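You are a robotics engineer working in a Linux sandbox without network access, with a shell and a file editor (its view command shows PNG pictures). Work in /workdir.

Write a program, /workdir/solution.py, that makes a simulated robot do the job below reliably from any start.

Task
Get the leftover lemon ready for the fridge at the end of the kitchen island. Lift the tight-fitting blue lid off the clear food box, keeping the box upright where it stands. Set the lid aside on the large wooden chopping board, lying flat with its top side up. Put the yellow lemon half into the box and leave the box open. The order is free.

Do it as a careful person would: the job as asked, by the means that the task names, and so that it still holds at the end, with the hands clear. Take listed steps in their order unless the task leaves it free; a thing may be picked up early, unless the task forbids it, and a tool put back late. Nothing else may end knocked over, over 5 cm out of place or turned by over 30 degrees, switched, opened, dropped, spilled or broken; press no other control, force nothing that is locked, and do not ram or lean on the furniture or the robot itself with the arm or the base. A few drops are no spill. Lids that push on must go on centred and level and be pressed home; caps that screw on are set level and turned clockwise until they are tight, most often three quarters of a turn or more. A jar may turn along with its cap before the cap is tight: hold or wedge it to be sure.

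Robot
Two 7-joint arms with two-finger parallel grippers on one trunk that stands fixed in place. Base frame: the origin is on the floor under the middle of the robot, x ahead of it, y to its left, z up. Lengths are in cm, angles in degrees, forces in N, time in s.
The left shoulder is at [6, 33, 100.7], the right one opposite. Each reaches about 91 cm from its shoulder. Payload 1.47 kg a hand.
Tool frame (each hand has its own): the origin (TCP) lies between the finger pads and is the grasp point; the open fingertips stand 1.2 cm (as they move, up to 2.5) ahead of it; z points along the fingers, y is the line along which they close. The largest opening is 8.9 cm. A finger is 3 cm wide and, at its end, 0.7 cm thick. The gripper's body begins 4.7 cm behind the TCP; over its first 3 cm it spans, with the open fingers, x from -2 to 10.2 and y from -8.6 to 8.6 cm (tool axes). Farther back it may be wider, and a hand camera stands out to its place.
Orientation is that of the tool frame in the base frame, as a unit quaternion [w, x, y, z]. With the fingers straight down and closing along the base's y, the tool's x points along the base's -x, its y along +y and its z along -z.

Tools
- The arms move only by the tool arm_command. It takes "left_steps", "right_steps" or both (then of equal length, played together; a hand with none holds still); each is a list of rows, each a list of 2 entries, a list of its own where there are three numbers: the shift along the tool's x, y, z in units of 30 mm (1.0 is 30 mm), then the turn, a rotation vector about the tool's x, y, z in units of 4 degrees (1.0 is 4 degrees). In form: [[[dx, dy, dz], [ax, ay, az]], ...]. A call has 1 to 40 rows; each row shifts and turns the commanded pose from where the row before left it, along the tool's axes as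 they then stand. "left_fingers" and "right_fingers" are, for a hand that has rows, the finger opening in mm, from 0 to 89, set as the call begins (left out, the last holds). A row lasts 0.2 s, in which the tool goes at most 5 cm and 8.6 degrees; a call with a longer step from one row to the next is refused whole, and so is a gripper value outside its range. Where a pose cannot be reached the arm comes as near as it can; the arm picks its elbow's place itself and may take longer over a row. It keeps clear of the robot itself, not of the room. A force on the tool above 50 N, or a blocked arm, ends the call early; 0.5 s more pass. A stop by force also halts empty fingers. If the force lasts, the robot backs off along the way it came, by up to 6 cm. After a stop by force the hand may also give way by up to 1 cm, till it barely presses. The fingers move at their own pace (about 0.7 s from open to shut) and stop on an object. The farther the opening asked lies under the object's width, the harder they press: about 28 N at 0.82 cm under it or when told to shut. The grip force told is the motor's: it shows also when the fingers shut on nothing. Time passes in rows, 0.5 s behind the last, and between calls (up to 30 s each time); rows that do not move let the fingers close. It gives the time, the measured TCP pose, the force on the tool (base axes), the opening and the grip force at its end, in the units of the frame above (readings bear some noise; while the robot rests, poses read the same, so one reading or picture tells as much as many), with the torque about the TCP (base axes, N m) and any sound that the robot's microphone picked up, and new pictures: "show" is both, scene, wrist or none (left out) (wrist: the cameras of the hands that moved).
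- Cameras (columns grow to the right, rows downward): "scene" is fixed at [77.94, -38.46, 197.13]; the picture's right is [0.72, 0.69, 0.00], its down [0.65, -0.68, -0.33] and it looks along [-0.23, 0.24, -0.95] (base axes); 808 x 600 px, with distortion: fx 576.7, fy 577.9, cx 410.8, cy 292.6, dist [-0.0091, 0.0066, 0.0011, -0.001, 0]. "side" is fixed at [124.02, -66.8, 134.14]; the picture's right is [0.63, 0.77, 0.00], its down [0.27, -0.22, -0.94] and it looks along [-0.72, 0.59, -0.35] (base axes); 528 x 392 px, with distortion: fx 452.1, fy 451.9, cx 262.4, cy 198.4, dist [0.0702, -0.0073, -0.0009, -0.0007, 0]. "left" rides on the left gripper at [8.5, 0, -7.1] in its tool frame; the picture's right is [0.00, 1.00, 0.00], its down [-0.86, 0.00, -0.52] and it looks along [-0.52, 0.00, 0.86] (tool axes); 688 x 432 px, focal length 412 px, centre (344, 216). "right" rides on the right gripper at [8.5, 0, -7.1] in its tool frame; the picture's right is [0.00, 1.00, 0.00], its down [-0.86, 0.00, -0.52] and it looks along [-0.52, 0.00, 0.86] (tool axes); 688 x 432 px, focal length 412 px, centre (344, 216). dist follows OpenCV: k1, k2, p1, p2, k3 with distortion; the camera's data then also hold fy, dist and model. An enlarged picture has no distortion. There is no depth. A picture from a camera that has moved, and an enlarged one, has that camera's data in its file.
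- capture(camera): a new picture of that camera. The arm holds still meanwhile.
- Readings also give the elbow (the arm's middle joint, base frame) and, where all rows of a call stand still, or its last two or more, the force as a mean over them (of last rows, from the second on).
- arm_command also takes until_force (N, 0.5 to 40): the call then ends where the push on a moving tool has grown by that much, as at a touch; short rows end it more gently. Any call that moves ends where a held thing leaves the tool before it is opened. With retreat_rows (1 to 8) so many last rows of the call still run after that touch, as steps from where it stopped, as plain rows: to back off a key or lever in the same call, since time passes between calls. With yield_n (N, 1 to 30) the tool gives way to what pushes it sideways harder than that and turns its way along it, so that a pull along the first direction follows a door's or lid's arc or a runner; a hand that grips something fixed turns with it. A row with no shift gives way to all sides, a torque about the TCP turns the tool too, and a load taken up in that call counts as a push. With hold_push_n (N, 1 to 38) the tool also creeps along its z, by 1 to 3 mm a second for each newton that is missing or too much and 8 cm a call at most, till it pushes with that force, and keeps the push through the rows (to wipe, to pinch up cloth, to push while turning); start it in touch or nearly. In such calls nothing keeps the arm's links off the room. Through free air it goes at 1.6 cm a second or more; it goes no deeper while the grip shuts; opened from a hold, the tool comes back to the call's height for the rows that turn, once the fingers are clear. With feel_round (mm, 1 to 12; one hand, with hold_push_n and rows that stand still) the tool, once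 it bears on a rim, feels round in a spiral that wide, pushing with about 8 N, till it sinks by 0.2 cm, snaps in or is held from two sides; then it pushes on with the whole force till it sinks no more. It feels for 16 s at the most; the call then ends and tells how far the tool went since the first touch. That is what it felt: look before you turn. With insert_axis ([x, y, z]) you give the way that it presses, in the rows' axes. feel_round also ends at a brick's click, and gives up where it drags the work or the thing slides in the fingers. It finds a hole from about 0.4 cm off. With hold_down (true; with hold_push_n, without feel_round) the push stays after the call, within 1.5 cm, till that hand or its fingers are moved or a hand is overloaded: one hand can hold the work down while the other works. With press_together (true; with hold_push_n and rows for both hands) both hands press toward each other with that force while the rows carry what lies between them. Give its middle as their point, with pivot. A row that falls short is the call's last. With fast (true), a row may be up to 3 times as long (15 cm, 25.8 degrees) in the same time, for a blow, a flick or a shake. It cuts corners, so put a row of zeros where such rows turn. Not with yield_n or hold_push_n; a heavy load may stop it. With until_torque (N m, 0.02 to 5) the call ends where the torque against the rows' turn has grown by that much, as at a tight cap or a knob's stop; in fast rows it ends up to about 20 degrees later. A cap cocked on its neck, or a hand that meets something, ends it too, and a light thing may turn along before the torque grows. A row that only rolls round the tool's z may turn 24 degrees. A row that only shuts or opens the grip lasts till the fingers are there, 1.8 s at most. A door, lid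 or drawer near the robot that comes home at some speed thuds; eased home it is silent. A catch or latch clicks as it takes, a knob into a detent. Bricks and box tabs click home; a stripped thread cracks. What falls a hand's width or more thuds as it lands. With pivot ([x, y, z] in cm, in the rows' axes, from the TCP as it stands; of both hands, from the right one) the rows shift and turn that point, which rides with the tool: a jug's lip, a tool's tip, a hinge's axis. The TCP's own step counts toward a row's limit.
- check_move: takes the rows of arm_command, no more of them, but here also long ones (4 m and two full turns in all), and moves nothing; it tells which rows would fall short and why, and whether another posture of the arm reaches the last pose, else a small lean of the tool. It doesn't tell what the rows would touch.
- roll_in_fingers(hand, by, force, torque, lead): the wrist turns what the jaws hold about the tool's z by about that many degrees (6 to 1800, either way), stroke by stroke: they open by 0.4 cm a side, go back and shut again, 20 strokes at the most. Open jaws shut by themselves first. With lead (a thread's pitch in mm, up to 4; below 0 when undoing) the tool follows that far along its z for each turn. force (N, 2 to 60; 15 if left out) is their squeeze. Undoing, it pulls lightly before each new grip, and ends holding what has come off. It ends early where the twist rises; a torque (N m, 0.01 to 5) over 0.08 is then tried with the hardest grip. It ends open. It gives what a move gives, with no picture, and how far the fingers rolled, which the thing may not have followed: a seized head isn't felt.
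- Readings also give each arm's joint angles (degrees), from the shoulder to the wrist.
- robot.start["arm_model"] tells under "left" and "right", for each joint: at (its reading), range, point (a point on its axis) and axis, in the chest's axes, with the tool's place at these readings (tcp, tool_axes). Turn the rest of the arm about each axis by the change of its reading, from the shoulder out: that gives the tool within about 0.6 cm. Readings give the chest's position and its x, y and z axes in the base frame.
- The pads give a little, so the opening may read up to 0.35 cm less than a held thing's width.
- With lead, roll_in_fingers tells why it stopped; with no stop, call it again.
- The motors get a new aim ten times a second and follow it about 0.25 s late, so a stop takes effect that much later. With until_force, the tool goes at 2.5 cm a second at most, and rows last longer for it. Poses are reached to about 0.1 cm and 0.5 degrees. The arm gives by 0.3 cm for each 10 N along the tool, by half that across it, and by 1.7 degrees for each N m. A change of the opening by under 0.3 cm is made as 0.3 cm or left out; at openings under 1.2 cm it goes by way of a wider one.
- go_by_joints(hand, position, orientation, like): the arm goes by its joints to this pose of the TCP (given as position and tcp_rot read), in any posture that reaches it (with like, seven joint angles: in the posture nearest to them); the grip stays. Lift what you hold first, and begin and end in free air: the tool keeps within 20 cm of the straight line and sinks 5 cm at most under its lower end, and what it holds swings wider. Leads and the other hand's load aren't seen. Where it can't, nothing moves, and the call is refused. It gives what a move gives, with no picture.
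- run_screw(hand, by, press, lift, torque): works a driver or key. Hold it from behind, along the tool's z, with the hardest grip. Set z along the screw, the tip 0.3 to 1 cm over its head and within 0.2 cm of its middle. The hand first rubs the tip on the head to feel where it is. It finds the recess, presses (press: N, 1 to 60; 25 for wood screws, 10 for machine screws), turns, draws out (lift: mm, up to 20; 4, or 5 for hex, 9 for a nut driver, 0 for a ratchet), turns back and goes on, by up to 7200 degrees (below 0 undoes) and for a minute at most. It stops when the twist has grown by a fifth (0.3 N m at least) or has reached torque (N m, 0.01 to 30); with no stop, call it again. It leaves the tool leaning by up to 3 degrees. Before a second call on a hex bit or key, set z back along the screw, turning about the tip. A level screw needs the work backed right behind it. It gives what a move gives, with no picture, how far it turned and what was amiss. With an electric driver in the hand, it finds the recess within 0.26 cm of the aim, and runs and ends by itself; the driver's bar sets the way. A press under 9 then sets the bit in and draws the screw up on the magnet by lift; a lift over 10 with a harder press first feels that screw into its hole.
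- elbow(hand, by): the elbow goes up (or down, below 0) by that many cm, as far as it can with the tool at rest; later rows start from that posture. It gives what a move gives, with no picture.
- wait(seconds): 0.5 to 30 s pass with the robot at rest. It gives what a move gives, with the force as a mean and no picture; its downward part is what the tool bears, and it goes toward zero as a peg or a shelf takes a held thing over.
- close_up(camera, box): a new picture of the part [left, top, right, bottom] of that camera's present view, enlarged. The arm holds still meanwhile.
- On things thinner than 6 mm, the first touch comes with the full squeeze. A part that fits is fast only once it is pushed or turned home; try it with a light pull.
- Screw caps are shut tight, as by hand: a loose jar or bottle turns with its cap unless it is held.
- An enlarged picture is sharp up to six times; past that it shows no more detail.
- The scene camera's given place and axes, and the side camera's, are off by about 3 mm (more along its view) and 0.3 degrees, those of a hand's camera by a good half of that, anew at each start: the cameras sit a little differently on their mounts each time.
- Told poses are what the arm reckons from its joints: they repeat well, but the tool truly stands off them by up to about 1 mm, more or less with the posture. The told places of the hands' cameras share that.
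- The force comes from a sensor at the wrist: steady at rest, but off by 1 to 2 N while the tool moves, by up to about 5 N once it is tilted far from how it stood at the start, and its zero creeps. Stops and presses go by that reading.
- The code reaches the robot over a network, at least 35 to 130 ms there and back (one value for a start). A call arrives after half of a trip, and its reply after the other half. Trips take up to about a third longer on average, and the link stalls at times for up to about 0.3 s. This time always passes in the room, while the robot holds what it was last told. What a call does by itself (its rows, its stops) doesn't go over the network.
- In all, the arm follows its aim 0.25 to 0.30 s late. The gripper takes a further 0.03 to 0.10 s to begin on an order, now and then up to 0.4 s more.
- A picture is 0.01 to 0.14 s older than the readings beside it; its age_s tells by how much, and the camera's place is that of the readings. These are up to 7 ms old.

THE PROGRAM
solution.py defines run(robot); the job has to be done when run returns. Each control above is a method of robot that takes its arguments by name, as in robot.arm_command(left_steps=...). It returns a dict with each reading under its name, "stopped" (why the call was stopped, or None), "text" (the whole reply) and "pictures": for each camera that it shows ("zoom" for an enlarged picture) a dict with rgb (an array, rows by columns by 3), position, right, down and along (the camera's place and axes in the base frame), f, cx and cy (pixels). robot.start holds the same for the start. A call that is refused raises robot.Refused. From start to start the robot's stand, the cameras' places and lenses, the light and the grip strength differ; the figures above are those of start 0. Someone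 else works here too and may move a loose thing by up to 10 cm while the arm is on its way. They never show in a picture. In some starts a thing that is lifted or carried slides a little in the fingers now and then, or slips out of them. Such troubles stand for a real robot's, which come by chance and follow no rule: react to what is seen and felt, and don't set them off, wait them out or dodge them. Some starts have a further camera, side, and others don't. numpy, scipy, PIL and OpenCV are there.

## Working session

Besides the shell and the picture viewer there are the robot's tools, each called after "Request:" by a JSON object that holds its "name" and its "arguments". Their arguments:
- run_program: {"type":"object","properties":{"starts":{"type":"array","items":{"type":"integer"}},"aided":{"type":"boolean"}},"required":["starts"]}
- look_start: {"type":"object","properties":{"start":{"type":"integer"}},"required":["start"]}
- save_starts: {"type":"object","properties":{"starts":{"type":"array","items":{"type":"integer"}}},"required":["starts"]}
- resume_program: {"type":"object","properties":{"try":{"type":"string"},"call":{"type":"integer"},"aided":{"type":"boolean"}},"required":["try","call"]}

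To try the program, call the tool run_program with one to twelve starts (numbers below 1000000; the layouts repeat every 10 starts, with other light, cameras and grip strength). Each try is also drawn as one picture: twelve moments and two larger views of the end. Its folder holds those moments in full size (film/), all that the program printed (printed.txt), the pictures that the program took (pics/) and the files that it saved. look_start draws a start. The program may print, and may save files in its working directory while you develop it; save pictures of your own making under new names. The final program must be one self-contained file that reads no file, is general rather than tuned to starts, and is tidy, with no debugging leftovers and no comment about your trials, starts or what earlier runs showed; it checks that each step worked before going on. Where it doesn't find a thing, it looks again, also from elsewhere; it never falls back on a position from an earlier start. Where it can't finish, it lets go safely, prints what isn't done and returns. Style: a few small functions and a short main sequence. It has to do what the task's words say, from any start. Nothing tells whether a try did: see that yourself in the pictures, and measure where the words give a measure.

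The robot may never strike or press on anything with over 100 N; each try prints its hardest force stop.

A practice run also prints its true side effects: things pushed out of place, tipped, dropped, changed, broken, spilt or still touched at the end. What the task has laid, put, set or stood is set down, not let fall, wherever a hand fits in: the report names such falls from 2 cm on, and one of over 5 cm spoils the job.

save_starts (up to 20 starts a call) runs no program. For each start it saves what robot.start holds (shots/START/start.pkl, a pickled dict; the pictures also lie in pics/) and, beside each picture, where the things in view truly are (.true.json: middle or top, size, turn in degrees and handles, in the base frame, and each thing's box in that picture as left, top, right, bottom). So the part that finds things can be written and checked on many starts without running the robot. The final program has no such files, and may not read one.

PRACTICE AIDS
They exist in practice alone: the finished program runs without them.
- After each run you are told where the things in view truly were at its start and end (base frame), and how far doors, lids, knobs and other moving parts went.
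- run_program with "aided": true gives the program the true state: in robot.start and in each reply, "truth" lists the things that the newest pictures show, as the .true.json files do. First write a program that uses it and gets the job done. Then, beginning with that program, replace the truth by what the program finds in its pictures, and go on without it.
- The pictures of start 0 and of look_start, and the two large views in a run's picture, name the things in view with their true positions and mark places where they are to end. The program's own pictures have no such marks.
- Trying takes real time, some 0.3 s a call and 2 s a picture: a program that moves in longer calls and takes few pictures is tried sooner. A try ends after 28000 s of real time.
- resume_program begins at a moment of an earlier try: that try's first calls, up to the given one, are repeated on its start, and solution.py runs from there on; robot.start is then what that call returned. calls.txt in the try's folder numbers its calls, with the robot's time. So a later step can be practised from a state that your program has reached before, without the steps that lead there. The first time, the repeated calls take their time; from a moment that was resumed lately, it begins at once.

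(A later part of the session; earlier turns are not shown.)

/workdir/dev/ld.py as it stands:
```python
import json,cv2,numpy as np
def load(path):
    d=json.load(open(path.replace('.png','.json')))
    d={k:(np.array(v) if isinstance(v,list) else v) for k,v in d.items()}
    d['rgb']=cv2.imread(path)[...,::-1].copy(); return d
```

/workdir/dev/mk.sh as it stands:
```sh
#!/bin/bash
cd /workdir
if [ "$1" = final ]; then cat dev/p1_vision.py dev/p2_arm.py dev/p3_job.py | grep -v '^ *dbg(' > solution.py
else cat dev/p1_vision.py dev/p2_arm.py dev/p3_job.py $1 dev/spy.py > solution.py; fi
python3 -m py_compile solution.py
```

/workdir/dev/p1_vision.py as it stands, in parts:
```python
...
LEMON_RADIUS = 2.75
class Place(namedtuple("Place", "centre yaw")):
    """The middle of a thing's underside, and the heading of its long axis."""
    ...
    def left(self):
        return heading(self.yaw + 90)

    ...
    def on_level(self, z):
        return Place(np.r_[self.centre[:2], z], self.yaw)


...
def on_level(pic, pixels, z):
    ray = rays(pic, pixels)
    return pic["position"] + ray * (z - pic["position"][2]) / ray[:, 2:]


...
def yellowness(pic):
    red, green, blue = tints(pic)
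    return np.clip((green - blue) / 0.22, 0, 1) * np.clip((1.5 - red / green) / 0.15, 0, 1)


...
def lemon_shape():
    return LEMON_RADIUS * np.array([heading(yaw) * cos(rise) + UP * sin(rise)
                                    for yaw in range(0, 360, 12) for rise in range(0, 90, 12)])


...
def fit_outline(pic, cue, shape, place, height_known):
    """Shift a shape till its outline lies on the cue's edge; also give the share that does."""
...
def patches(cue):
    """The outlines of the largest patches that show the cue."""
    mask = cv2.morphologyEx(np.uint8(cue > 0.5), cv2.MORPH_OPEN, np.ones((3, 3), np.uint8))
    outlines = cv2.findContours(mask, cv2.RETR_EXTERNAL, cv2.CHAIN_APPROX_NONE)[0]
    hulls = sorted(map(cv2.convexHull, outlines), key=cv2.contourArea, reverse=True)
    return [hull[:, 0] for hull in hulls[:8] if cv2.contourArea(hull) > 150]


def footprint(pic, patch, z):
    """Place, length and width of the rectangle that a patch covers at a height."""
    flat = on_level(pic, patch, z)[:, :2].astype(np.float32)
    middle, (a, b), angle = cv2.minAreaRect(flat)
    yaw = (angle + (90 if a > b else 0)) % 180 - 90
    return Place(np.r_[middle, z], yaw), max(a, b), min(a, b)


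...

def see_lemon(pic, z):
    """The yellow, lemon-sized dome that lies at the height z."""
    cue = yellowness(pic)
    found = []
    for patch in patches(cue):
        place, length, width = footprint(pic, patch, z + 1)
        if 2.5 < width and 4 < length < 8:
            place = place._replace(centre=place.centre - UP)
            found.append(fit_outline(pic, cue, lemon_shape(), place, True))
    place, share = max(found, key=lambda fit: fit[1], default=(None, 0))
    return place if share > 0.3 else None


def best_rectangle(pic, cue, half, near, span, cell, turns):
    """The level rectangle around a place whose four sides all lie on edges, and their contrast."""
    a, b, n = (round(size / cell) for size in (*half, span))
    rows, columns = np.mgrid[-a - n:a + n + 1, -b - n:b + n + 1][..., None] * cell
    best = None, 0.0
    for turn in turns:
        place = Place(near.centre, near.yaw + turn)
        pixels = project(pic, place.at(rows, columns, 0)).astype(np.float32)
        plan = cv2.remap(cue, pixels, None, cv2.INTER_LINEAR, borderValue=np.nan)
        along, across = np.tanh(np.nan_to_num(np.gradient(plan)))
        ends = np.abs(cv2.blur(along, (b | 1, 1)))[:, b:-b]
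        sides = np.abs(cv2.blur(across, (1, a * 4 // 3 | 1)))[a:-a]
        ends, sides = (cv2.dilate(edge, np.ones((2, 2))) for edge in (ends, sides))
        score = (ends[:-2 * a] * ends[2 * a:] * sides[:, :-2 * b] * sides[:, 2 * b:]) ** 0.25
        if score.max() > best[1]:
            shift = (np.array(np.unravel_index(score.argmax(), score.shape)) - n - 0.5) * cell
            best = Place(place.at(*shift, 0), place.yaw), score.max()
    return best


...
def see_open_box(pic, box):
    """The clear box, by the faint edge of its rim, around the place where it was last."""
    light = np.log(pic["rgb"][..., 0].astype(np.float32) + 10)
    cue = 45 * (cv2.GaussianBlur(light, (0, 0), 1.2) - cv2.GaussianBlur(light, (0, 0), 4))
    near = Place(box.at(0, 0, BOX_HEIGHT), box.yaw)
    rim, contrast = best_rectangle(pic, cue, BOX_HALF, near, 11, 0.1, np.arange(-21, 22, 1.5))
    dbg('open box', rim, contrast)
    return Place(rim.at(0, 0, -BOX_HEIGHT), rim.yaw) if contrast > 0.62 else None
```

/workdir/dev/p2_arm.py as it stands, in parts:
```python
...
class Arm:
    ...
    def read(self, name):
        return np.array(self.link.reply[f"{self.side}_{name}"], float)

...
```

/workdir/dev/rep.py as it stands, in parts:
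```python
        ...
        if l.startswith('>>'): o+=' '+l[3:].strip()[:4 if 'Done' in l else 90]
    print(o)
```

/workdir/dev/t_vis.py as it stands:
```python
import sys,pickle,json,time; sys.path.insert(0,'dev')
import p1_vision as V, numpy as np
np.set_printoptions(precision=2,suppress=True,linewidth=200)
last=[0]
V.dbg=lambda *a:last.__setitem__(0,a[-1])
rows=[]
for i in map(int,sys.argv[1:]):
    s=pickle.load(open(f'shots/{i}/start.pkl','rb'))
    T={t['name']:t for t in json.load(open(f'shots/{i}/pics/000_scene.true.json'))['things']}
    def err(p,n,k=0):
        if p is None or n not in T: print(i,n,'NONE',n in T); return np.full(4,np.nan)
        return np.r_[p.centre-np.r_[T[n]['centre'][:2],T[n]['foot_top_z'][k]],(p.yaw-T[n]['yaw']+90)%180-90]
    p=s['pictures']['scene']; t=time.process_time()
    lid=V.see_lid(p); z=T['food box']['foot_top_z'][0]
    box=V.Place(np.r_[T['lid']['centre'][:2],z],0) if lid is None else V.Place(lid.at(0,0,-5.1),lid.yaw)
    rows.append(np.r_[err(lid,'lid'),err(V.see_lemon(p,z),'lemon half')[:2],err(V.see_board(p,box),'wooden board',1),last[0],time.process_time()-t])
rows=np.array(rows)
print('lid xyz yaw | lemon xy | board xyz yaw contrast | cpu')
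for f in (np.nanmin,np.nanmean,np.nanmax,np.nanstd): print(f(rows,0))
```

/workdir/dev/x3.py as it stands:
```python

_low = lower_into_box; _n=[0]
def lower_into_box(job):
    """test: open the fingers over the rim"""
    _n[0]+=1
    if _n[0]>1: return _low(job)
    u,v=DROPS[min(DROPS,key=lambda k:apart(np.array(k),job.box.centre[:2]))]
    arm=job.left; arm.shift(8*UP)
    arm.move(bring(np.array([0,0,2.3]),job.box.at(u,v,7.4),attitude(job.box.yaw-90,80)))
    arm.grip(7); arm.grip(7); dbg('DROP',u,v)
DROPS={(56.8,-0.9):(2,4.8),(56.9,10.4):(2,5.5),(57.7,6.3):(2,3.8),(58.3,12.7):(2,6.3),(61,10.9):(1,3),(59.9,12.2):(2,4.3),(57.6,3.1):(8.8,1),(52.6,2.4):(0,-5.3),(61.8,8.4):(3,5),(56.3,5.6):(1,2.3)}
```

View /tmp/m.png

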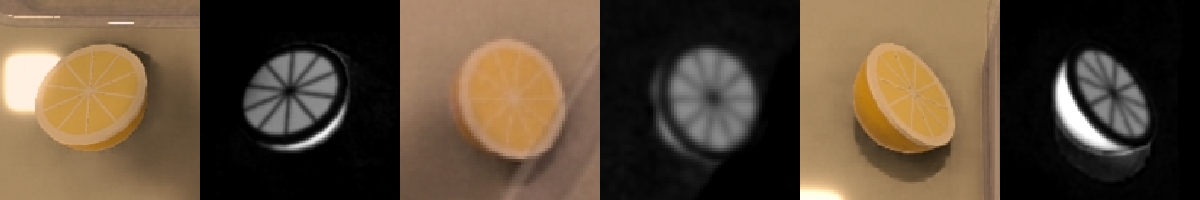

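```bash
cd /workdir; python3 - <<'E'
s=open('dev/p1_vision.py').read()
a=s.index('def see_lemon'); b=s.index('def best_rectangle')
s=s[:a]+'''def pith_share(cue, patch):
    """The share of a yellow patch that is much paler than the rest, as on a cut face."""
    mask = cv2.fillConvexPoly(np.zeros(cue.shape, np.uint8), patch, 1)
    inside = cue[cv2.erode(mask, np.ones((3, 3), np.uint8)) > 0]
    return np.mean(inside < 0.7 * np.percentile(inside, 70))


def see_upright_lemon(pic, cue, z):
    found = []
    for patch in patches(cue):
        place, length, width = footprint(pic, patch, z + 1)
        if 2.5 < width and 4 < length < 8 and pith_share(cue, patch) < 0.15:
            found.append(fit_outline(pic, cue, lemon_shape(), place.on_level(z), True))
    place, share = max(found, key=lambda fit: fit[1], default=(None, 0))
    return place if share > 0.3 else None


def see_upturned_lemon(pic, cue, z):
    pith = int(0.6 * pic["f"] / (pic["position"][2] - z)) | 1
    lit = pic["rgb"][..., 0] > 0.7 * np.median(pic["rgb"][..., 0])
    for patch in patches(cv2.morphologyEx(1.6 * cue * lit, cv2.MORPH_CLOSE, np.ones((pith, pith)))):
        _, length, width = footprint(pic, patch, z + LEMON_RADIUS)
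        if 3 < width and 4 < length < 7.5:
            middle = on_level(pic, cv2.minEnclosingCircle(patch)[0], z + LEMON_RADIUS)[0]
            return Place(middle, 0).on_level(z)
    return None


def see_lemon(pic, z):
    """The lemon half that lies at the height z, on its cut face or on its rind."""
    cue = yellowness(pic)
    return see_upright_lemon(pic, cue, z) or see_upturned_lemon(pic, cue, z)


'''+s[b:]
s=s.replace("contrast > 0.62","contrast > 0.65")
open('dev/p1_vision.py','w').write(s)
E
python3 dev/t_vis.py $(seq 0 39); dev/mk.sh dev/x3.py
```

```text
lid xyz yaw | lemon xy | board xyz yaw contrast | cpu
[-1.15 -0.54 -3.01 -0.77 -0.89 -1.77 -1.18 -1.02 -3.01 -0.77  0.26  0.27]
[-0.19  0.3  -1.33  0.31  0.03  0.22 -0.12 -0.13 -1.35  0.31  0.33  0.3 ]
[1.54 1.44 0.08 1.03 1.06 1.98 1.38 1.14 0.08 1.03 0.38 0.34]
[0.54 0.48 0.65 0.35 0.43 0.63 0.57 0.54 0.65 0.35 0.03 0.02]
```

Request:
{"name": "run_program", "arguments": {"starts": [20,21,22,23,24,25,26,27,28,29], "aided": true}}

```text
start 20: the program ran to its end; ended at 489 s after 409 calls; force stops 0; side effects: none; picture: runs/025_start20/film.png
truly, at the start (base frame, cm): food box middle [56.8, -0.9, 94.3], turned 177.0 degrees; lid middle [56.8, -0.9, 97.2], turned 177.0 degrees; wooden board middle [55.9, -36.9, 92.3], turned 177.0 degrees; lemon half middle [73.2, 26.3, 92.7], turned 87.0 degrees
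truly, at the end (base frame, cm): food box middle [56.9, -0.8, 94.3], turned 177.0 degrees; lid middle [55.5, -37.7, 95.3], turned 177.0 degrees; wooden board middle [55.9, -36.9, 92.3], turned 177.0 degrees; lemon half middle [61.3, 10.2, 93.0], turned 90.0 degrees; orange half middle [90.7, 15.3, 93.1], turned 87.0 degrees
Not done: the lemon is not in the box (the lemon won't go into the box).

start 21: the program ran to its end; ended at 153 s after 100 calls; force stops 0; side effects: none; picture: runs/025_start21/film.png
truly, at the start (base frame, cm): food box middle [56.9, 10.4, 94.7], turned -177.0 degrees; lid middle [56.9, 10.4, 97.7], turned -177.0 degrees; wooden board middle [60.1, -25.5, 92.8], turned -177.0 degrees; lemon half middle [70.2, 39.2, 93.2], turned 93.0 degrees
truly, at the end (base frame, cm): food box middle [57.1, 10.4, 94.8], turned -177.0 degrees; lid middle [60.1, -24.6, 95.8], turned -177.0 degrees; wooden board middle [60.1, -25.5, 92.8], turned -177.0 degrees; lemon half middle [57.6, 10.5, 93.9], turned -96.0 degrees; orange half middle [88.8, 30.3, 93.6], turned 93.0 degrees
Done: the lid lies on the board and the lemon is in the open box.

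start 22: the program ran to its end; ended at 143 s after 93 calls; force stops 0; side effects: none; picture: runs/025_start22/film.png
truly, at the start (base frame, cm): food box middle [57.7, 6.3, 94.4], turned -178.0 degrees; lid middle [57.7, 6.3, 97.3], turned -178.0 degrees; wooden board middle [60.0, -29.6, 92.5], turned -178.0 degrees; lemon half middle [71.7, 34.8, 92.8], turned 92.0 degrees
truly, at the end (base frame, cm): food box middle [57.9, 6.3, 94.4], turned -178.0 degrees; lid middle [59.4, -30.4, 95.4], turned -178.0 degrees; wooden board middle [60.0, -29.6, 92.5], turned -178.0 degrees; lemon half middle [57.6, 6.0, 93.2], turned 4.0 degrees; orange half middle [90.1, 25.5, 93.2], turned 92.0 degrees
Done: the lid lies on the board and the lemon is in the open box.

start 23: the program ran to its end; ended at 149 s after 99 calls; force stops 0; side effects: none; picture: runs/025_start23/film.png
truly, at the start (base frame, cm): food box middle [58.3, 12.7, 94.6], turned -176.0 degrees; lid middle [58.3, 12.7, 97.5], turned -176.0 degrees; wooden board middle [61.8, -23.1, 92.7], turned -176.0 degrees; lemon half middle [71.3, 41.7, 93.0], turned 94.0 degrees
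truly, at the end (base frame, cm): food box middle [58.6, 12.6, 94.6], turned -175.0 degrees; lid middle [61.8, -22.3, 95.6], turned -176.0 degrees; wooden board middle [61.8, -23.1, 92.7], turned -176.0 degrees; lemon half middle [58.1, 13.5, 93.7], turned -81.0 degrees; orange half middle [89.9, 33.0, 93.4], turned 94.0 degrees
Done: the lid lies on the board and the lemon is in the open box.

start 24: the program ran to its end; ended at 103 s after 67 calls; force stops 0; side effects: none; picture: runs/025_start24/film.png
truly, at the start (base frame, cm): food box middle [61.0, 10.9, 94.8], turned -175.0 degrees; lid middle [61.0, 10.9, 97.7], turned -175.0 degrees; wooden board middle [65.3, -24.8, 92.9], turned -175.0 degrees; lemon half middle [73.5, 40.2, 93.3], turned 95.0 degrees
truly, at the end (base frame, cm): food box middle [61.2, 10.5, 94.8], turned -176.0 degrees; lid middle [65.6, -25.0, 95.8], turned -175.0 degrees; wooden board middle [65.3, -24.8, 92.9], turned -175.0 degrees; lemon half middle [61.7, 9.4, 93.8], turned -16.0 degrees; orange half middle [92.3, 31.8, 93.7], turned 95.0 degrees
truly, parts that move: island towel cabinet top drawer slides from 0 (shut) to 408 (open) mm: 51.1 at the start, 51.1 to 51.1 on the way, 51.1 at the end
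Done: the lid lies on the board and the lemon is in the open box.

start 25: the program ran to its end; ended at 406 s after 367 calls; force stops 0; side effects: none; picture: runs/025_start25/film.png
truly, at the start (base frame, cm): food box middle [59.9, 12.2, 93.6], turned -176.0 degrees; lid middle [59.9, 12.2, 96.6], turned -176.0 degrees; wooden board middle [63.7, -23.6, 91.7], turned -176.0 degrees; lemon half middle [72.7, 41.3, 92.1], turned 94.0 degrees
truly, at the end (base frame, cm): food box middle [60.2, 12.2, 93.7], turned -176.0 degrees; lid middle [63.9, -23.7, 94.7], turned -176.0 degrees; wooden board middle [63.7, -23.6, 91.7], turned -176.0 degrees; lemon half middle [60.0, 20.9, 92.4], turned -72.0 degrees; orange half middle [91.5, 32.7, 92.5], turned 94.0 degrees
Not done: the lemon is not in the box (the lemon won't go into the box).

start 26: the program ran to its end; ended at 365 s after 360 calls; force stops 0; side effects: none; picture: runs/025_start26/film.png
truly, at the start (base frame, cm): food box middle [57.6, 3.1, 95.1], turned 177.0 degrees; lid middle [57.6, 3.1, 98.0], turned 177.0 degrees; wooden board middle [56.9, -32.9, 93.2], turned 177.0 degrees; lemon half middle [73.9, 30.4, 93.5], turned 87.0 degrees
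truly, at the end (base frame, cm): food box middle [57.8, 3.2, 95.1], turned 177.0 degrees; lid middle [56.0, -33.5, 96.1], turned 177.0 degrees; wooden board middle [56.9, -32.9, 93.2], turned 177.0 degrees; lemon half middle [69.8, 2.6, 93.8], turned -178.0 degrees; orange half middle [91.4, 19.5, 93.9], turned 87.0 degrees
Not done: the lemon is not in the box (the lemon won't go into the box).

start 27: the program ran to its end; ended at 197 s after 123 calls; force stops 0; side effects: none; picture: runs/025_start27/film.png
truly, at the start (base frame, cm): food box middle [52.6, 2.4, 94.4], turned 177.0 degrees; lid middle [52.6, 2.4, 97.3], turned 177.0 degrees; wooden board middle [51.5, -33.6, 92.5], turned 177.0 degrees; lemon half middle [69.3, 29.4, 92.8], turned 87.0 degrees
truly, at the end (base frame, cm): food box middle [52.8, 2.3, 94.4], turned 177.0 degrees; lid middle [51.5, -33.6, 95.4], turned 176.0 degrees; wooden board middle [51.5, -33.6, 92.5], turned 177.0 degrees; lemon half middle [52.8, 2.6, 93.3], turned -18.0 degrees; orange half middle [86.7, 18.4, 93.2], turned 87.0 degrees
truly, parts that move: island towel cabinet top drawer slides from 0 (shut) to 408 (open) mm: 58.4 at the start, 58.4 to 58.4 on the way, 58.4 at the end
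Done: the lid lies on the board and the lemon is in the open box.

start 28: the program ran to its end; ended at 193 s after 117 calls; force stops 0; side effects: none; picture: runs/025_start28/film.png
truly, at the start (base frame, cm): food box middle [61.8, 8.4, 94.0], turned -179.0 degrees; lid middle [61.8, 8.4, 96.9], turned -179.0 degrees; wooden board middle [63.2, -27.5, 92.1], turned -179.0 degrees; lemon half middle [76.4, 36.6, 92.4], turned 91.0 degrees
truly, at the end (base frame, cm): food box middle [61.9, 8.5, 94.0], turned -179.0 degrees; lid middle [64.1, -28.6, 95.0], turned -179.0 degrees; wooden board middle [63.2, -27.5, 92.1], turned -179.0 degrees; lemon half middle [61.8, 9.3, 93.1], turned -38.0 degrees; orange half middle [94.6, 26.8, 92.8], turned 91.0 degrees
Done: the lid lies on the board and the lemon is in the open box.

start 29: the program ran to its end; ended at 110 s after 70 calls; force stops 0; side effects: none; picture: runs/025_start29/film.png
truly, at the start (base frame, cm): food box middle [56.3, 5.6, 93.6], turned -177.0 degrees; lid middle [56.3, 5.6, 96.5], turned -177.0 degrees; wooden board middle [59.1, -30.3, 91.7], turned -177.0 degrees; lemon half middle [69.9, 34.3, 92.0], turned 93.0 degrees
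truly, at the end (base frame, cm): food box middle [56.5, 5.6, 93.6], turned -178.0 degrees; lid middle [59.0, -31.0, 94.6], turned -178.0 degrees; wooden board middle [59.1, -30.3, 91.7], turned -177.0 degrees; lemon half middle [57.4, 4.6, 92.6], turned 3.0 degrees; orange half middle [88.3, 25.3, 92.4], turned 93.0 degrees
Done: the lid lies on the board and the lemon is in the open box.
```

```bash
cd /workdir; python3 dev/rep.py 025; for d in runs/025_*; do sed -n '/DROP/,/found lemon\|>>/p' $d/log.txt | grep -q . ; sed '/in box/q' $d/log.txt | grep 'lemon half' | tail -1; done
```

```text
20: w-3.60 pop lidT b0.74 l l sq13/0.37 b0.78 l l l NONE l l l l l l l l l l l l b0.78 l l l l l NONE l l l l l l l l l l b0.75 l l l NONE l l l l l l l l l l l l b0.77 l l l NONE l NONE l l l l l l l NONE l NONE b0.78 l l l l l l l NONE l l l l l l l l b0.73 l NONE l l l l l l l l l l l NONE l l b0.77 l l l l l l l l l l l l l l l l b0.77 Not done: the lemon is not in the box (the lemon won't go into the box).
21: w-3.72 pop lidT b0.89 l l l sq11/0.39 b0.90 l l l sq10/0.46 heldX s0.01 b0.85 Done
22: w-3.75 pop lidT b0.83 l l sq10/0.37 LOST#62L+1.4s b0.85 l l sq10/0.40 s-0.04 b0.84 Done
23: w-3.72 pop lidT b0.83 l l l sq10/0.42 b0.82 l l l sq10/0.46 s-0.01 b0.84 Done
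24: w-3.63 pop lidT b0.92 l l sq10/0.38 b0.89 Done
25: w-3.83 pop lidT b0.88 l l sq10/0.42 b0.88 l NONE l NONE l NONE l l l l NONE l NONE l l b0.88 l NONE l NONE l NONE l NONE l l l l l l b0.82 l l l l l l l l l l l l b0.83 l l l l l l l l l l NONE l l b0.88 l l l l l l l l l l l l b0.79 l NONE l l l l l l l l l l l b0.86 l l l l l l l l l l l l b0.84 Not done: the lemon is not in the box (the lemon won't go into the box).
26: w-3.86 pop lidT b0.78 l l sq12/0.43 #69 t107.3 cmd  | L [66.3! b0.73 #78 t120.7 cmd  | L [67.1! l #80 t121.7 cmd until_forc! #82 t123.6 cmd  | L [67.2! l #84 t124.6 cmd until_forc! #86 t126.4 cmd  | L [67.4! l #88 t127.4 cmd until_forc! #90 t129.0 cmd  | L [67.4! l #92 t130.2 cmd until_forc! #94 t131.8 cmd  | L [67.4! l #96 t132.9 cmd until_forc! #98 t134.6 cmd  | L [67.5! l #100 t135.6 cmd until_for! #102 t137.2 cmd  | L [67.! l #104 t138.2 cmd until_for! #106 t139.8 cmd  | L [67.! l #108 t140.7 cmd until_for! b0.73 #119 t157.0 cmd  | L [67.! l #121 t158.1 cmd until_for! #123 t159.9 cmd  | L [67.! l #125 t161.0 cmd until_for! #127 t162.9 cmd  | L [67.! l #129 t163.9 cmd until_for! #131 t165.9 cmd  | L [67.! l #133 t166.9 cmd until_for! #135 t168.6 cmd  | L [67.! l #137 t169.6 cmd until_for! #139 t171.2 cmd  | L [67.! l #141 t172.1 cmd until_for! #143 t173.8 cmd  | L [67.! l #145 t174.8 cmd until_for! #147 t176.7 cmd  | L [67.! l #149 t177.6 cmd until_for! b0.73 #160 t194.0 cmd  | L [67.! l #162 t195.0 cmd until_for! #164 t196.7 cmd  | L [67.! l #166 t197.9 cmd until_for! #168 t199.6 cmd  | L [67.! l #170 t200.5 cmd until_for! #172 t202.3 cmd  | L [67.! l #174 t203.3 cmd until_for! #176 t205.1 cmd  | L [67.! l #178 t206.1 cmd until_for! #180 t207.7 cmd  | L [67.! l #182 t208.7 cmd until_for! #184 t210.3 cmd  | L [67.! l #186 t211.2 cmd until_for! #188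 t212.9 cmd  | L [67.! l #190 t213.8 cmd until_for! b0.72 #201 t229.9 cmd  | L [67.! l #203 t230.8 cmd until_for! #205 t232.5 cmd  | L [67.! l #207 t233.5 cmd until_for! #209 t235.4 cmd  | L [67.! l #211 t236.6 cmd until_for! #213 t238.2 cmd  | L [67.! l #215 t239.2 cmd until_for! #217 t240.8 cmd  | L [67.! l #219 t241.8 cmd until_for! #221 t243.6 cmd  | L [67.! l #223 t244.5 cmd until_for! #225 t246.2 cmd  | L [67.! l #227 t247.1 cmd until_for! #229 t248.7 cmd  | L [67.! l #231 t249.7 cmd until_for! b0.71 #242 t265.9 cmd  | L [66.! l #244 t266.8 cmd until_for! #246 t268.6 cmd  | L [67.! l #248 t269.6 cmd until_for! #250 t271.2 cmd  | L [67.! l #252 t272.2 cmd until_for! #254 t273.8 cmd  | L [67.! l #256 t274.9 cmd until_for! #258 t276.5 cmd  | L [67.! l #260 t277.5 cmd until_for! #262 t279.1 cmd  | L [67.! l #264 t280.4 cmd until_for! #266 t282.0 cmd  | L [67.! l #268 t282.9 cmd until_for! #270 t284.6 cmd  | L [67.! l #272 t285.8 cmd until_for! #274 t288.0 cmd  | L [67.! b0.73 #283 t301.8 cmd  | L [67.! l #285 t302.9 cmd until_for! #287 t304.7 cmd  | L [67.! l #289 t305.6 cmd until_for! #291 t307.5 cmd  | L [67.! l #293 t308.6 cmd until_for! #295 t310.2 cmd  | L [67.! l #297 t311.2 cmd until_for! #299 t312.8 cmd  | L [67.! l #301 t313.8 cmd until_for! #303 t315.6 cmd  | L [67.! l #305 t316.6 cmd until_for! #307 t318.2 cmd  | L [67.! l #309 t319.1 cmd until_for! #311 t320.8 cmd  | L [67.! l #313 t321.7 cmd until_for! b0.71 #324 t337.7 cmd  | L [67.! l #326 t338.8 cmd until_for! #328 t340.5 cmd  | L [67.! l #330 t341.4 cmd until_for! #332 t343.1 cmd  | L [67.! l #334 t344.0 cmd until_for! #336 t345.7 cmd  | L [67.! l #338 t346.6 cmd until_for! #340 t348.3 cmd  | L [67.! l #342 t349.2 cmd until_for! #344 t350.9 cmd  | L [67.! l #346 t351.9 cmd until_for! #348 t353.6 cmd  |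 L [67.! l #350 t354.5 cmd until_for! #352 t356.2 cmd  | L [67.! l #354 t357.1 cmd until_for! b0.72 Not done: the lemon is not in the box (the lemon won't go into the box).
27: w-3.75 pop lidT b0.89 l l sq10/0.34 LOST#61L+1.5s b0.88 l NONE l l sq10/0.39 heldX LOST#94L+4.1s s7.04 b0.91 l l sq13/0.37 s0.09 b0.90 Done
28: w-3.87 pop LOST#30R+6.4s lidT lidT lidT b0.78 l l sq14/0.35 b0.81 l l sq12/0.36 s0.01 b0.80 Done
29: w-3.82 pop lidT b0.86 l l sq11/0.48 b0.87 Done
        lemon half ([61.3 10.2 93.0] 90.0 138)
        lemon half ([56.3 20.2 93.5] -96.0 138)
        lemon half ([71.8 34.9 92.8] 94.0 0)
        lemon half ([59.2 22.4 93.3] -80.0 138)
        lemon half ([61.7 9.4 93.8] -16.0 169)
        lemon half ([60.0 20.9 92.4] -72.0 138)
        lemon half ([69.8 2.6 93.8] -178.0 138)
        lemon half ([69.1 29.3 92.9] 87.0 0)
        lemon half ([64.5 18.3 92.7] -36.0 138)
        lemon half ([57.4 4.6 92.6] 3.0 169)
```

```bash
cd /workdir; sed -i 's/    print(o)/    print(o[:260])/' dev/rep.py; cat > /tmp/c.py <<'E'
import sys,glob; sys.path.insert(0,'dev')
import p1_vision as V, numpy as np, cv2
from ld import load
out=[]
for s,z in ((20,91.27),(25,90.62)):
  row=[]
  for f in sorted(glob.glob(f'runs/025_start{s}/pics/*left.png'))[7:11]:
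    p=load(f); cue=V.yellowness(p); im=p['rgb'][...,::-1].copy()
    pith = int(0.6 * p["f"] / (p["position"][2] - z)) | 1
    lit = p["rgb"][..., 0] > 0.7 * np.median(p["rgb"][..., 0])
    for patch in V.patches(cv2.morphologyEx(1.6 * cue * lit, cv2.MORPH_CLOSE, np.ones((pith, pith)))): cv2.polylines(im,[patch],True,(255,0,0),2)
    print(f[-24:],V.see_upright_lemon(p,cue,z),V.see_upturned_lemon(p,cue,z))
    row.append(np.vstack([cv2.resize(im[100:,130:560],(300,230))]))
  out.append(np.hstack(row))
cv2.imwrite('/tmp/m.png',np.vstack(out))
E
python3 /tmp/c.py | sed 's/Place(centre=array//g' | cut -c1-150
```

```text
tart20/pics/088_left.png None ([61.84395466, 10.43725937, 91.27      ]), yaw=0)
tart20/pics/092_left.png None ([61.68129359,  9.88260745, 91.27      ]), yaw=0)
tart20/pics/095_left.png None ([62.20535364, 10.28011052, 91.27      ]), yaw=0)
tart20/pics/098_left.png None ([61.65981727,  9.81187334, 91.27      ]), yaw=0)
tart25/pics/090_left.png None ([59.86282623, 20.18962846, 90.62      ]), yaw=0)
tart25/pics/093_left.png None None
tart25/pics/098_left.png None ([59.84641061, 20.14188281, 90.62      ]), yaw=0)
tart25/pics/100_left.png None None
```

View /tmp/m.png

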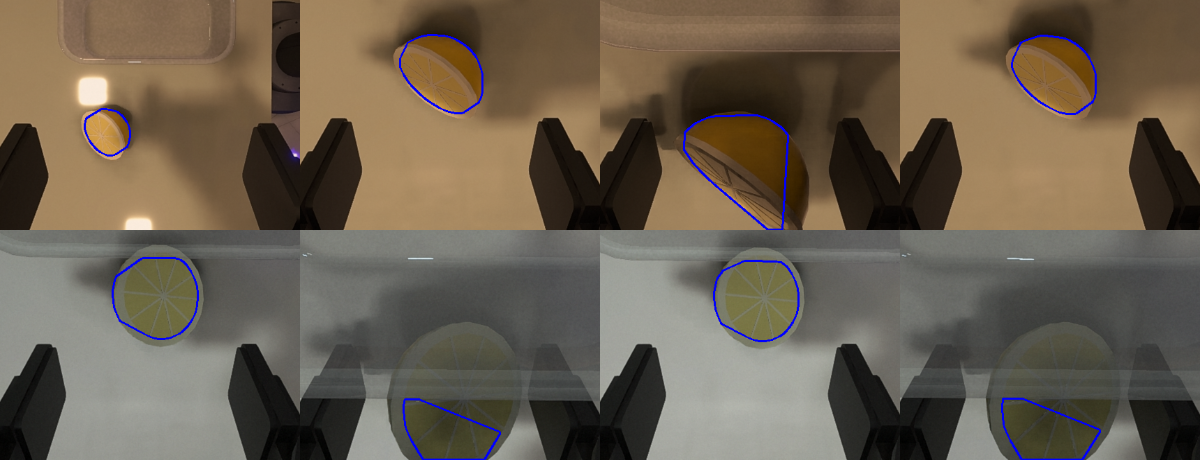

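```bash
cd /workdir && cat dev/mk.sh && cat dev/p1_vision.py
```

```text
#!/bin/bash
cd /workdir
if [ "$1" = final ]; then cat dev/p1_vision.py dev/p2_arm.py dev/p3_job.py | grep -v '^ *dbg(' > solution.py
else cat dev/p1_vision.py dev/p2_arm.py dev/p3_job.py $1 dev/spy.py > solution.py; fi
python3 -m py_compile solution.py
"""Take the lid off the food box, lay it on the board and put the lemon half into the box.

Lengths are in cm, angles in degrees and forces in N.
"""
from collections import namedtuple

import cv2
import numpy as np
from scipy.ndimage import map_coordinates
from scipy.optimize import least_squares
from scipy.spatial.transform import Rotation

UP = np.array([0.0, 0.0, 1.0])

# Sizes of the things; pairs are half the length and half the width.
LID_HALF, LID_HEIGHT = (8.5, 4.9), 1.7
FLAP_HALF, FLAP_DROP = 2.7, 1.05            # the lid's end flaps, on which it stands
BOX_HALF, BOX_HEIGHT, BOX_FLOOR = (8.1, 4.5), 6.1, 0.4
BOX_WAIST = 7.85                            # width of the box below its rim
SKIRT_HEIGHT = 5.1                          # lower edge of the seated lid over the counter
SKIRT_OVERHANG = 1.07                       # from the box's wall to the lid's edge
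BOARD_HALF, BOARD_HEIGHT = (18.0, 12.5), 2.2
LEMON_RADIUS = 2.75


class Place(namedtuple("Place", "centre yaw")):
    """The middle of a thing's underside, and the heading of its long axis."""

    @property
    def ahead(self):
        return heading(self.yaw)

    @property
    def left(self):
        return heading(self.yaw + 90)

    def at(self, ahead, left, up):
        return self.centre + ahead * self.ahead + left * self.left + up * UP

    def local(self, point):
        return np.array([self.ahead, self.left, UP]) @ (point - self.centre)

    def beyond(self, half, point):
        """How far a point lies outside a rectangle around this place; negative inside."""
        return np.max(np.abs(self.local(point)[:2]) - half)

    def on_level(self, z):
        return Place(np.r_[self.centre[:2], z], self.yaw)


def heading(yaw):
    return np.array([cos(yaw), sin(yaw), 0.0])


def bearing(vector):
    return np.degrees(np.arctan2(vector[1], vector[0]))


def sin(degrees):
    return np.sin(np.radians(degrees))


def cos(degrees):
    return np.cos(np.radians(degrees))


def apart(a, b):
    """Level distance between two points."""
    return np.linalg.norm((a - b)[:2])


# ------------------------------------------------------------------------------ seeing

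def lens(pic):
    matrix = np.array([[pic["f"], 0, pic["cx"] - 0.5],
                       [0, pic.get("fy", pic["f"]), pic["cy"] - 0.5], [0, 0, 1]])
    axes = np.array([pic["right"], pic["down"], pic["along"]], float)
    return matrix, np.array(pic.get("dist", np.zeros(5)), float), axes


def project(pic, points):
    matrix, (k1, k2, p1, p2, k3), axes = lens(pic)
    x, y, depth = np.moveaxis((points - pic["position"]) @ axes.T, -1, 0)
    x, y = np.clip([x, y] / np.maximum(depth, 0.5), -3, 3)
    r = x * x + y * y
    gain = 1 + r * (k1 + r * (k2 + r * k3)) + 2 * (p1 * y + p2 * x)
    return np.stack([x * gain + p2 * r, y * gain + p1 * r], -1) @ matrix[:2, :2] + matrix[:2, 2]


def rays(pic, pixels):
    matrix, dist, axes = lens(pic)
    flat = cv2.undistortPoints(np.array(pixels, float).reshape(-1, 1, 2), matrix, dist)[:, 0]
    return flat @ axes[:2] + axes[2]


def on_level(pic, pixels, z):
    ray = rays(pic, pixels)
    return pic["position"] + ray * (z - pic["position"][2]) / ray[:, 2:]


def tints(pic):
    """Each pixel's shares of red, green and blue, with the picture's colour cast taken out."""
    rgb = cv2.GaussianBlur(pic["rgb"].astype(np.float32), (0, 0), 0.8)
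    sample = rgb[::4, ::4].reshape(-1, 3)
    pale = sample[sample.min(1) >= np.percentile(sample.min(1), 60)]
    rgb = rgb / np.maximum(np.median(pale, 0), 1) + 0.04
    return np.moveaxis(rgb / rgb.sum(2, keepdims=True), -1, 0)


def blueness(pic):
    red, _, blue = tints(pic)
    glare = np.clip((pic["rgb"][..., 0] - 190.0) / 30, 0, 1)
    return np.clip((blue - red) / 0.2, 0, 1) * (1 - glare)


def yellowness(pic):
    red, green, blue = tints(pic)
    return np.clip((green - blue) / 0.22, 0, 1) * np.clip((1.5 - red / green) / 0.15, 0, 1)


def lid_shape():
    turns = np.arange(0.01, 360, 10)
    corners = np.sign([cos(turns), sin(turns)]).T * (np.array(LID_HALF) - 3.0)
    rings = [np.c_[corners + radius * np.c_[cos(turns), sin(turns)], np.full(len(turns), z)]
             for radius, z in ((3.0, 0), (3.0, LID_HEIGHT - 0.3), (2.7, LID_HEIGHT))]
    flaps = [(a * (LID_HALF[0] + 0.15), b * FLAP_HALF, -FLAP_DROP) for a in (-1, 1) for b in (-1, 1)]
    return np.vstack(rings + [flaps])


def lemon_shape():
    return LEMON_RADIUS * np.array([heading(yaw) * cos(rise) + UP * sin(rise)
                                    for yaw in range(0, 360, 12) for rise in range(0, 90, 12)])


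def silhouette(pic, shape, place, count=80):
    """Points of a convex shape that lie on its outline, with their pixels and outward normals."""
    pixels = project(pic, place.at(*shape.T[..., None]))
    hull = cv2.convexHull(pixels.astype(np.float32), returnPoints=False)[:, 0]
    ring = shape[np.r_[hull, hull[0]]]
    run = np.r_[0, np.cumsum(np.linalg.norm(np.diff(ring, axis=0), axis=1))]
    stops = np.linspace(0, run[-1], count, endpoint=False)
    points = np.column_stack([np.interp(stops, run, column) for column in ring.T])
    pixels = project(pic, place.at(*points.T[..., None]))
    normals = (np.roll(pixels, -1, 0) - np.roll(pixels, 1, 0))[:, ::-1] * [1, -1]
    return points, pixels, normals / (np.linalg.norm(normals, axis=1, keepdims=True) + 1e-9)


def fit_outline(pic, cue, shape, place, height_known):
    """Shift a shape till its outline lies on the cue's edge; also give the share that does."""
    start = np.r_[place.centre, place.yaw]
    anchor = np.array([0, 0, 30 if height_known else 0, 0.003])
    for reach in (1.2, 0.7, 0.5, 0.4):
        scale = pic["f"] / np.linalg.norm(place.centre - pic["position"])
        points, pixels, normals = silhouette(pic, shape, place)
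        offsets = np.linspace(-1, 1, 25) * max(reach * scale, 3.5)
        probes = pixels[:, None] + offsets[:, None] * normals[:, None]
        profile = map_coordinates(cue, [probes[..., 1], probes[..., 0]], order=1, cval=np.nan)
        seen = profile[:, :3].mean(1) - profile[:, -3:].mean(1) > 0.35
        if seen.sum() < 12:
            return place, 0.0
        drop = np.maximum(profile[seen, :-2] - profile[seen, 2:], 0) ** 3
        edges = pixels[seen] + normals[seen] * (drop @ offsets[1:-1] / drop.sum(1))[:, None]

        def misses(guess):
            drawn = project(pic, Place(guess[:3], guess[3]).at(*points[seen].T[..., None]))
            return ((drawn - edges) * normals[seen]).sum(1) / scale

        best = least_squares(lambda guess: np.r_[misses(guess), anchor * (guess - start)],
                             np.r_[place.centre, place.yaw], loss="soft_l1", f_scale=0.05).x
        place = Place(best[:3], best[3])
    return place, np.sum(np.abs(misses(best)) < 0.2) / len(points)


def patches(cue):
    """The outlines of the largest patches that show the cue."""
    mask = cv2.morphologyEx(np.uint8(cue > 0.5), cv2.MORPH_OPEN, np.ones((3, 3), np.uint8))
    outlines = cv2.findContours(mask, cv2.RETR_EXTERNAL, cv2.CHAIN_APPROX_NONE)[0]
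    hulls = sorted(map(cv2.convexHull, outlines), key=cv2.contourArea, reverse=True)
    return [hull[:, 0] for hull in hulls[:8] if cv2.contourArea(hull) > 150]


def footprint(pic, patch, z):
    """Place, length and width of the rectangle that a patch covers at a height."""
    flat = on_level(pic, patch, z)[:, :2].astype(np.float32)
    middle, (a, b), angle = cv2.minAreaRect(flat)
    yaw = (angle + (90 if a > b else 0)) % 180 - 90
    return Place(np.r_[middle, z], yaw), max(a, b), min(a, b)


def see_lid(pic, z=None):
    """The level lid; without its height z, its size in the picture tells the distance."""
    cue = blueness(pic)
    for patch in patches(cue):
        depth = pic["f"] * np.sqrt(4 * np.prod(LID_HALF) / cv2.contourArea(patch))
        level = pic["position"][2] + depth * rays(pic, patch).mean(0)[2] if z is None else z + 1
        place, length, _ = footprint(pic, patch, level)
        if z is None:
            level += (pic["position"][2] - level) * (1 - 2.06 * LID_HALF[0] / length)
            place = footprint(pic, patch, level)[0]
        place = place._replace(centre=place.centre - UP)
        place, share = fit_outline(pic, cue, lid_shape(), place, z is not None)
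        if share > 0.6:
            return place
    return None


def see_tilted_lid(pic, z):
    """Roughly where the lid is, however it lies: a blue patch of its length."""
    for patch in patches(blueness(pic)):
        place, length, _ = footprint(pic, patch, z)
        if abs(length - 2 * LID_HALF[0]) < 3:
            return place
    return None


def pith_share(cue, patch):
    """The share of a yellow patch that is much paler than the rest, as on a cut face."""
    mask = cv2.fillConvexPoly(np.zeros(cue.shape, np.uint8), patch, 1)
    inside = cue[cv2.erode(mask, np.ones((3, 3), np.uint8)) > 0]
    return np.mean(inside < 0.7 * np.percentile(inside, 70))


def see_upright_lemon(pic, cue, z):
    found = []
    for patch in patches(cue):
        place, length, width = footprint(pic, patch, z + 1)
        if 2.5 < width and 4 < length < 8 and pith_share(cue, patch) < 0.15:
            found.append(fit_outline(pic, cue, lemon_shape(), place.on_level(z), True))
    place, share = max(found, key=lambda fit: fit[1], default=(None, 0))
    return place if share > 0.3 else None


def see_upturned_lemon(pic, cue, z):
    pith = int(0.6 * pic["f"] / (pic["position"][2] - z)) | 1
    lit = pic["rgb"][..., 0] > 0.7 * np.median(pic["rgb"][..., 0])
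    for patch in patches(cv2.morphologyEx(1.6 * cue * lit, cv2.MORPH_CLOSE, np.ones((pith, pith)))):
        _, length, width = footprint(pic, patch, z + LEMON_RADIUS)
        if 3 < width and 4 < length < 7.5:
            middle = on_level(pic, cv2.minEnclosingCircle(patch)[0], z + LEMON_RADIUS)[0]
            return Place(middle, 0).on_level(z)
    return None


def see_lemon(pic, z):
    """The lemon half that lies at the height z, on its cut face or on its rind."""
    cue = yellowness(pic)
    return see_upright_lemon(pic, cue, z) or see_upturned_lemon(pic, cue, z)


def best_rectangle(pic, cue, half, near, span, cell, turns):
    """The level rectangle around a place whose four sides all lie on edges, and their contrast."""
    a, b, n = (round(size / cell) for size in (*half, span))
    rows, columns = np.mgrid[-a - n:a + n + 1, -b - n:b + n + 1][..., None] * cell
    best = None, 0.0
    for turn in turns:
        place = Place(near.centre, near.yaw + turn)
        pixels = project(pic, place.at(rows, columns, 0)).astype(np.float32)
        plan = cv2.remap(cue, pixels, None, cv2.INTER_LINEAR, borderValue=np.nan)
        along, across = np.tanh(np.nan_to_num(np.gradient(plan)))
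        ends = np.abs(cv2.blur(along, (b | 1, 1)))[:, b:-b]
        sides = np.abs(cv2.blur(across, (1, a * 4 // 3 | 1)))[a:-a]
        ends, sides = (cv2.dilate(edge, np.ones((2, 2))) for edge in (ends, sides))
        score = (ends[:-2 * a] * ends[2 * a:] * sides[:, :-2 * b] * sides[:, 2 * b:]) ** 0.25
        if score.max() > best[1]:
            shift = (np.array(np.unravel_index(score.argmax(), score.shape)) - n - 0.5) * cell
            best = Place(place.at(*shift, 0), place.yaw), score.max()
    return best


def see_board(pic, box):
    """The top of the wood-coloured, board-sized rectangle on the counter around the box."""
    red, _, blue = tints(pic)
    cue = cv2.GaussianBlur(np.clip((red - blue) / 0.15, -0.3, 1), (0, 0), 2)
    near = Place(box.at(0, 0, BOARD_HEIGHT), box.yaw)
    place, contrast = best_rectangle(pic, cue, BOARD_HALF, near, 55, 0.6, range(-90, 90, 3))
    dbg('board', place, contrast)
    return place if contrast > 0.1 else None


def see_open_box(pic, box):
    """The clear box, by the faint edge of its rim, around the place where it was last."""
    light = np.log(pic["rgb"][..., 0].astype(np.float32) + 10)
    cue = 45 * (cv2.GaussianBlur(light, (0, 0), 1.2) - cv2.GaussianBlur(light, (0, 0), 4))
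    near = Place(box.at(0, 0, BOX_HEIGHT), box.yaw)
    rim, contrast = best_rectangle(pic, cue, BOX_HALF, near, 11, 0.1, np.arange(-21, 22, 1.5))
    dbg('open box', rim, contrast)
    return Place(rim.at(0, 0, -BOX_HEIGHT), rim.yaw) if contrast > 0.65 else None
```

```bash
cd /workdir && cat dev/p2_arm.py
```

```text
# ------------------------------------------------------------------------------ moving

WIDE_OPEN = 8.9
HAND_CAMERA = np.array([8.5, 0.0, -7.1])            # tool axes, as are the next three
CAMERA_VIEW = np.array([-0.52, 0.0, 0.86])
OPEN_TIP_CORNER = np.array([-1.5, 0.0, 1.2])
LOWER_TIP = np.array([0.0, 0.9, 2.5])               # of a hand on edge that pinches the lid


class Unfinished(Exception):
    """A step of the job could not be done."""


def attitude(yaw, dip, on_edge=False):
    """Fingers along a heading and dipped; they close sideways, or up and down if on edge."""
    z = heading(yaw) * cos(dip) - UP * sin(dip)
    x = heading(yaw - 90) if on_edge else heading(yaw) * sin(dip) + UP * cos(dip)
    return Rotation.from_matrix(np.column_stack([x, np.cross(z, x), z]))


def bring(tool_point, point, turn):
    """The pose that has a point of the tool at a point of the room."""
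    return point - turn.apply(tool_point), turn


def viewpoint(point, yaw, distance, dip=40):
    return bring(HAND_CAMERA + distance * CAMERA_VIEW, point, attitude(yaw, dip))


class Link:
    """The robot's latest reply, all that it has heard, and the poses that its hands were told."""

    def __init__(self, robot):
        self.robot, self.reply, self.sounds, self.aims = robot, robot.start, "", {}

    def call(self, control, **arguments):
        self.reply = getattr(self.robot, control)(**arguments)
        self.sounds += str(self.reply.get("heard") or "")
        halted = self.reply["stopped"] or "out of reach" in self.reply["text"]
        if halted:
            self.aims.clear()                       # both hands now aim at where they are
        return not halted

    def picture(self, camera):
        return self.robot.capture(camera=camera)["pictures"][camera]


class Arm:
    """One arm; a pose is a position and a rotation."""

    def __init__(self, link, side):
        self.link, self.side = link, side
        self.opening, self.idle_force = WIDE_OPEN, 0.0

    def read(self, name):
        return np.array(self.link.reply[f"{self.side}_{name}"], float)

    @property
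    def aim(self):
        return self.link.aims.setdefault(self.side, self.pose)

    @property
    def upward_force(self):
        return self.read("force")[2] - self.idle_force

    @property
    def holding(self):
        return self.read("finger_gap") > self.opening + 0.17

    def tare(self):
        self.idle_force = self.read("force")[2]

    @property
    def pose(self):
        return self.read("position"), Rotation.from_quat(np.roll(self.read("tcp_rot"), -1))

    def where(self, tool_point):
        position, turn = self.pose
        return position + turn.apply(tool_point)

    def rows(self, poses, step, swivel):
        rows = []
        for (start, turn), (end, end_turn) in zip((self.aim, *poses), poses):
            twist = (turn.inv() * end_turn).as_rotvec(degrees=True)
            count = int(max(np.linalg.norm(end - start) / step, np.linalg.norm(twist) / swivel)) + 1
            for i in range(count):
                axes = turn * Rotation.from_rotvec(twist * i / count, degrees=True)
                shift = axes.inv().apply(end - start)
                rows.append([(shift / count / 3).tolist(), (twist / count / 4).tolist()])
        return rows

    def move(self, *poses, step=3.0, swivel=7.0, opening=None, **options):
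        """Go through the poses in straight lines; False if the arm stopped or fell short."""
        if opening is not None:
            self.opening = opening = min(opening, WIDE_OPEN)
            options[f"{self.side}_fingers"] = round(10 * float(opening), 1)
        rows = self.rows(poses, step, swivel)
        for first in range(0, len(rows), 40):
            options[f"{self.side}_steps"] = rows[first:first + 40]
            if not self.link.call("arm_command", **options):
                return False
        self.link.aims[self.side] = poses[-1]
        return True

    def shift(self, by, **options):
        return self.move((self.aim[0] + by, self.aim[1]), **options)

    def rise_to(self, z, **options):
        return self.shift(max(z - self.aim[0][2], 0) * UP, **options)

    def touch(self, by, force=2.0):
        """Creep along a way; True if the hand met something."""
        return not self.shift(by, step=0.12, until_force=force)

    def grip(self, opening):
        self.move(self.aim, self.aim, self.aim, opening=opening)

    def swing(self, pose, like):
        """Change to the posture nearest to some joint angles, if need be by a higher way."""
        for lift in (0, 6, 12):
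            try:
                self.link.call("go_by_joints", hand=self.side, like=like,
                               position=(pose[0] + lift * UP).tolist(),
                               orientation=np.roll(pose[1].as_quat(), 1).tolist())
            except self.link.robot.Refused:
                continue
            self.link.aims[self.side] = self.pose
            return
        raise Unfinished(f"the {self.side} arm finds no way to the work")

    def look(self):
        return self.link.picture(self.side)
```

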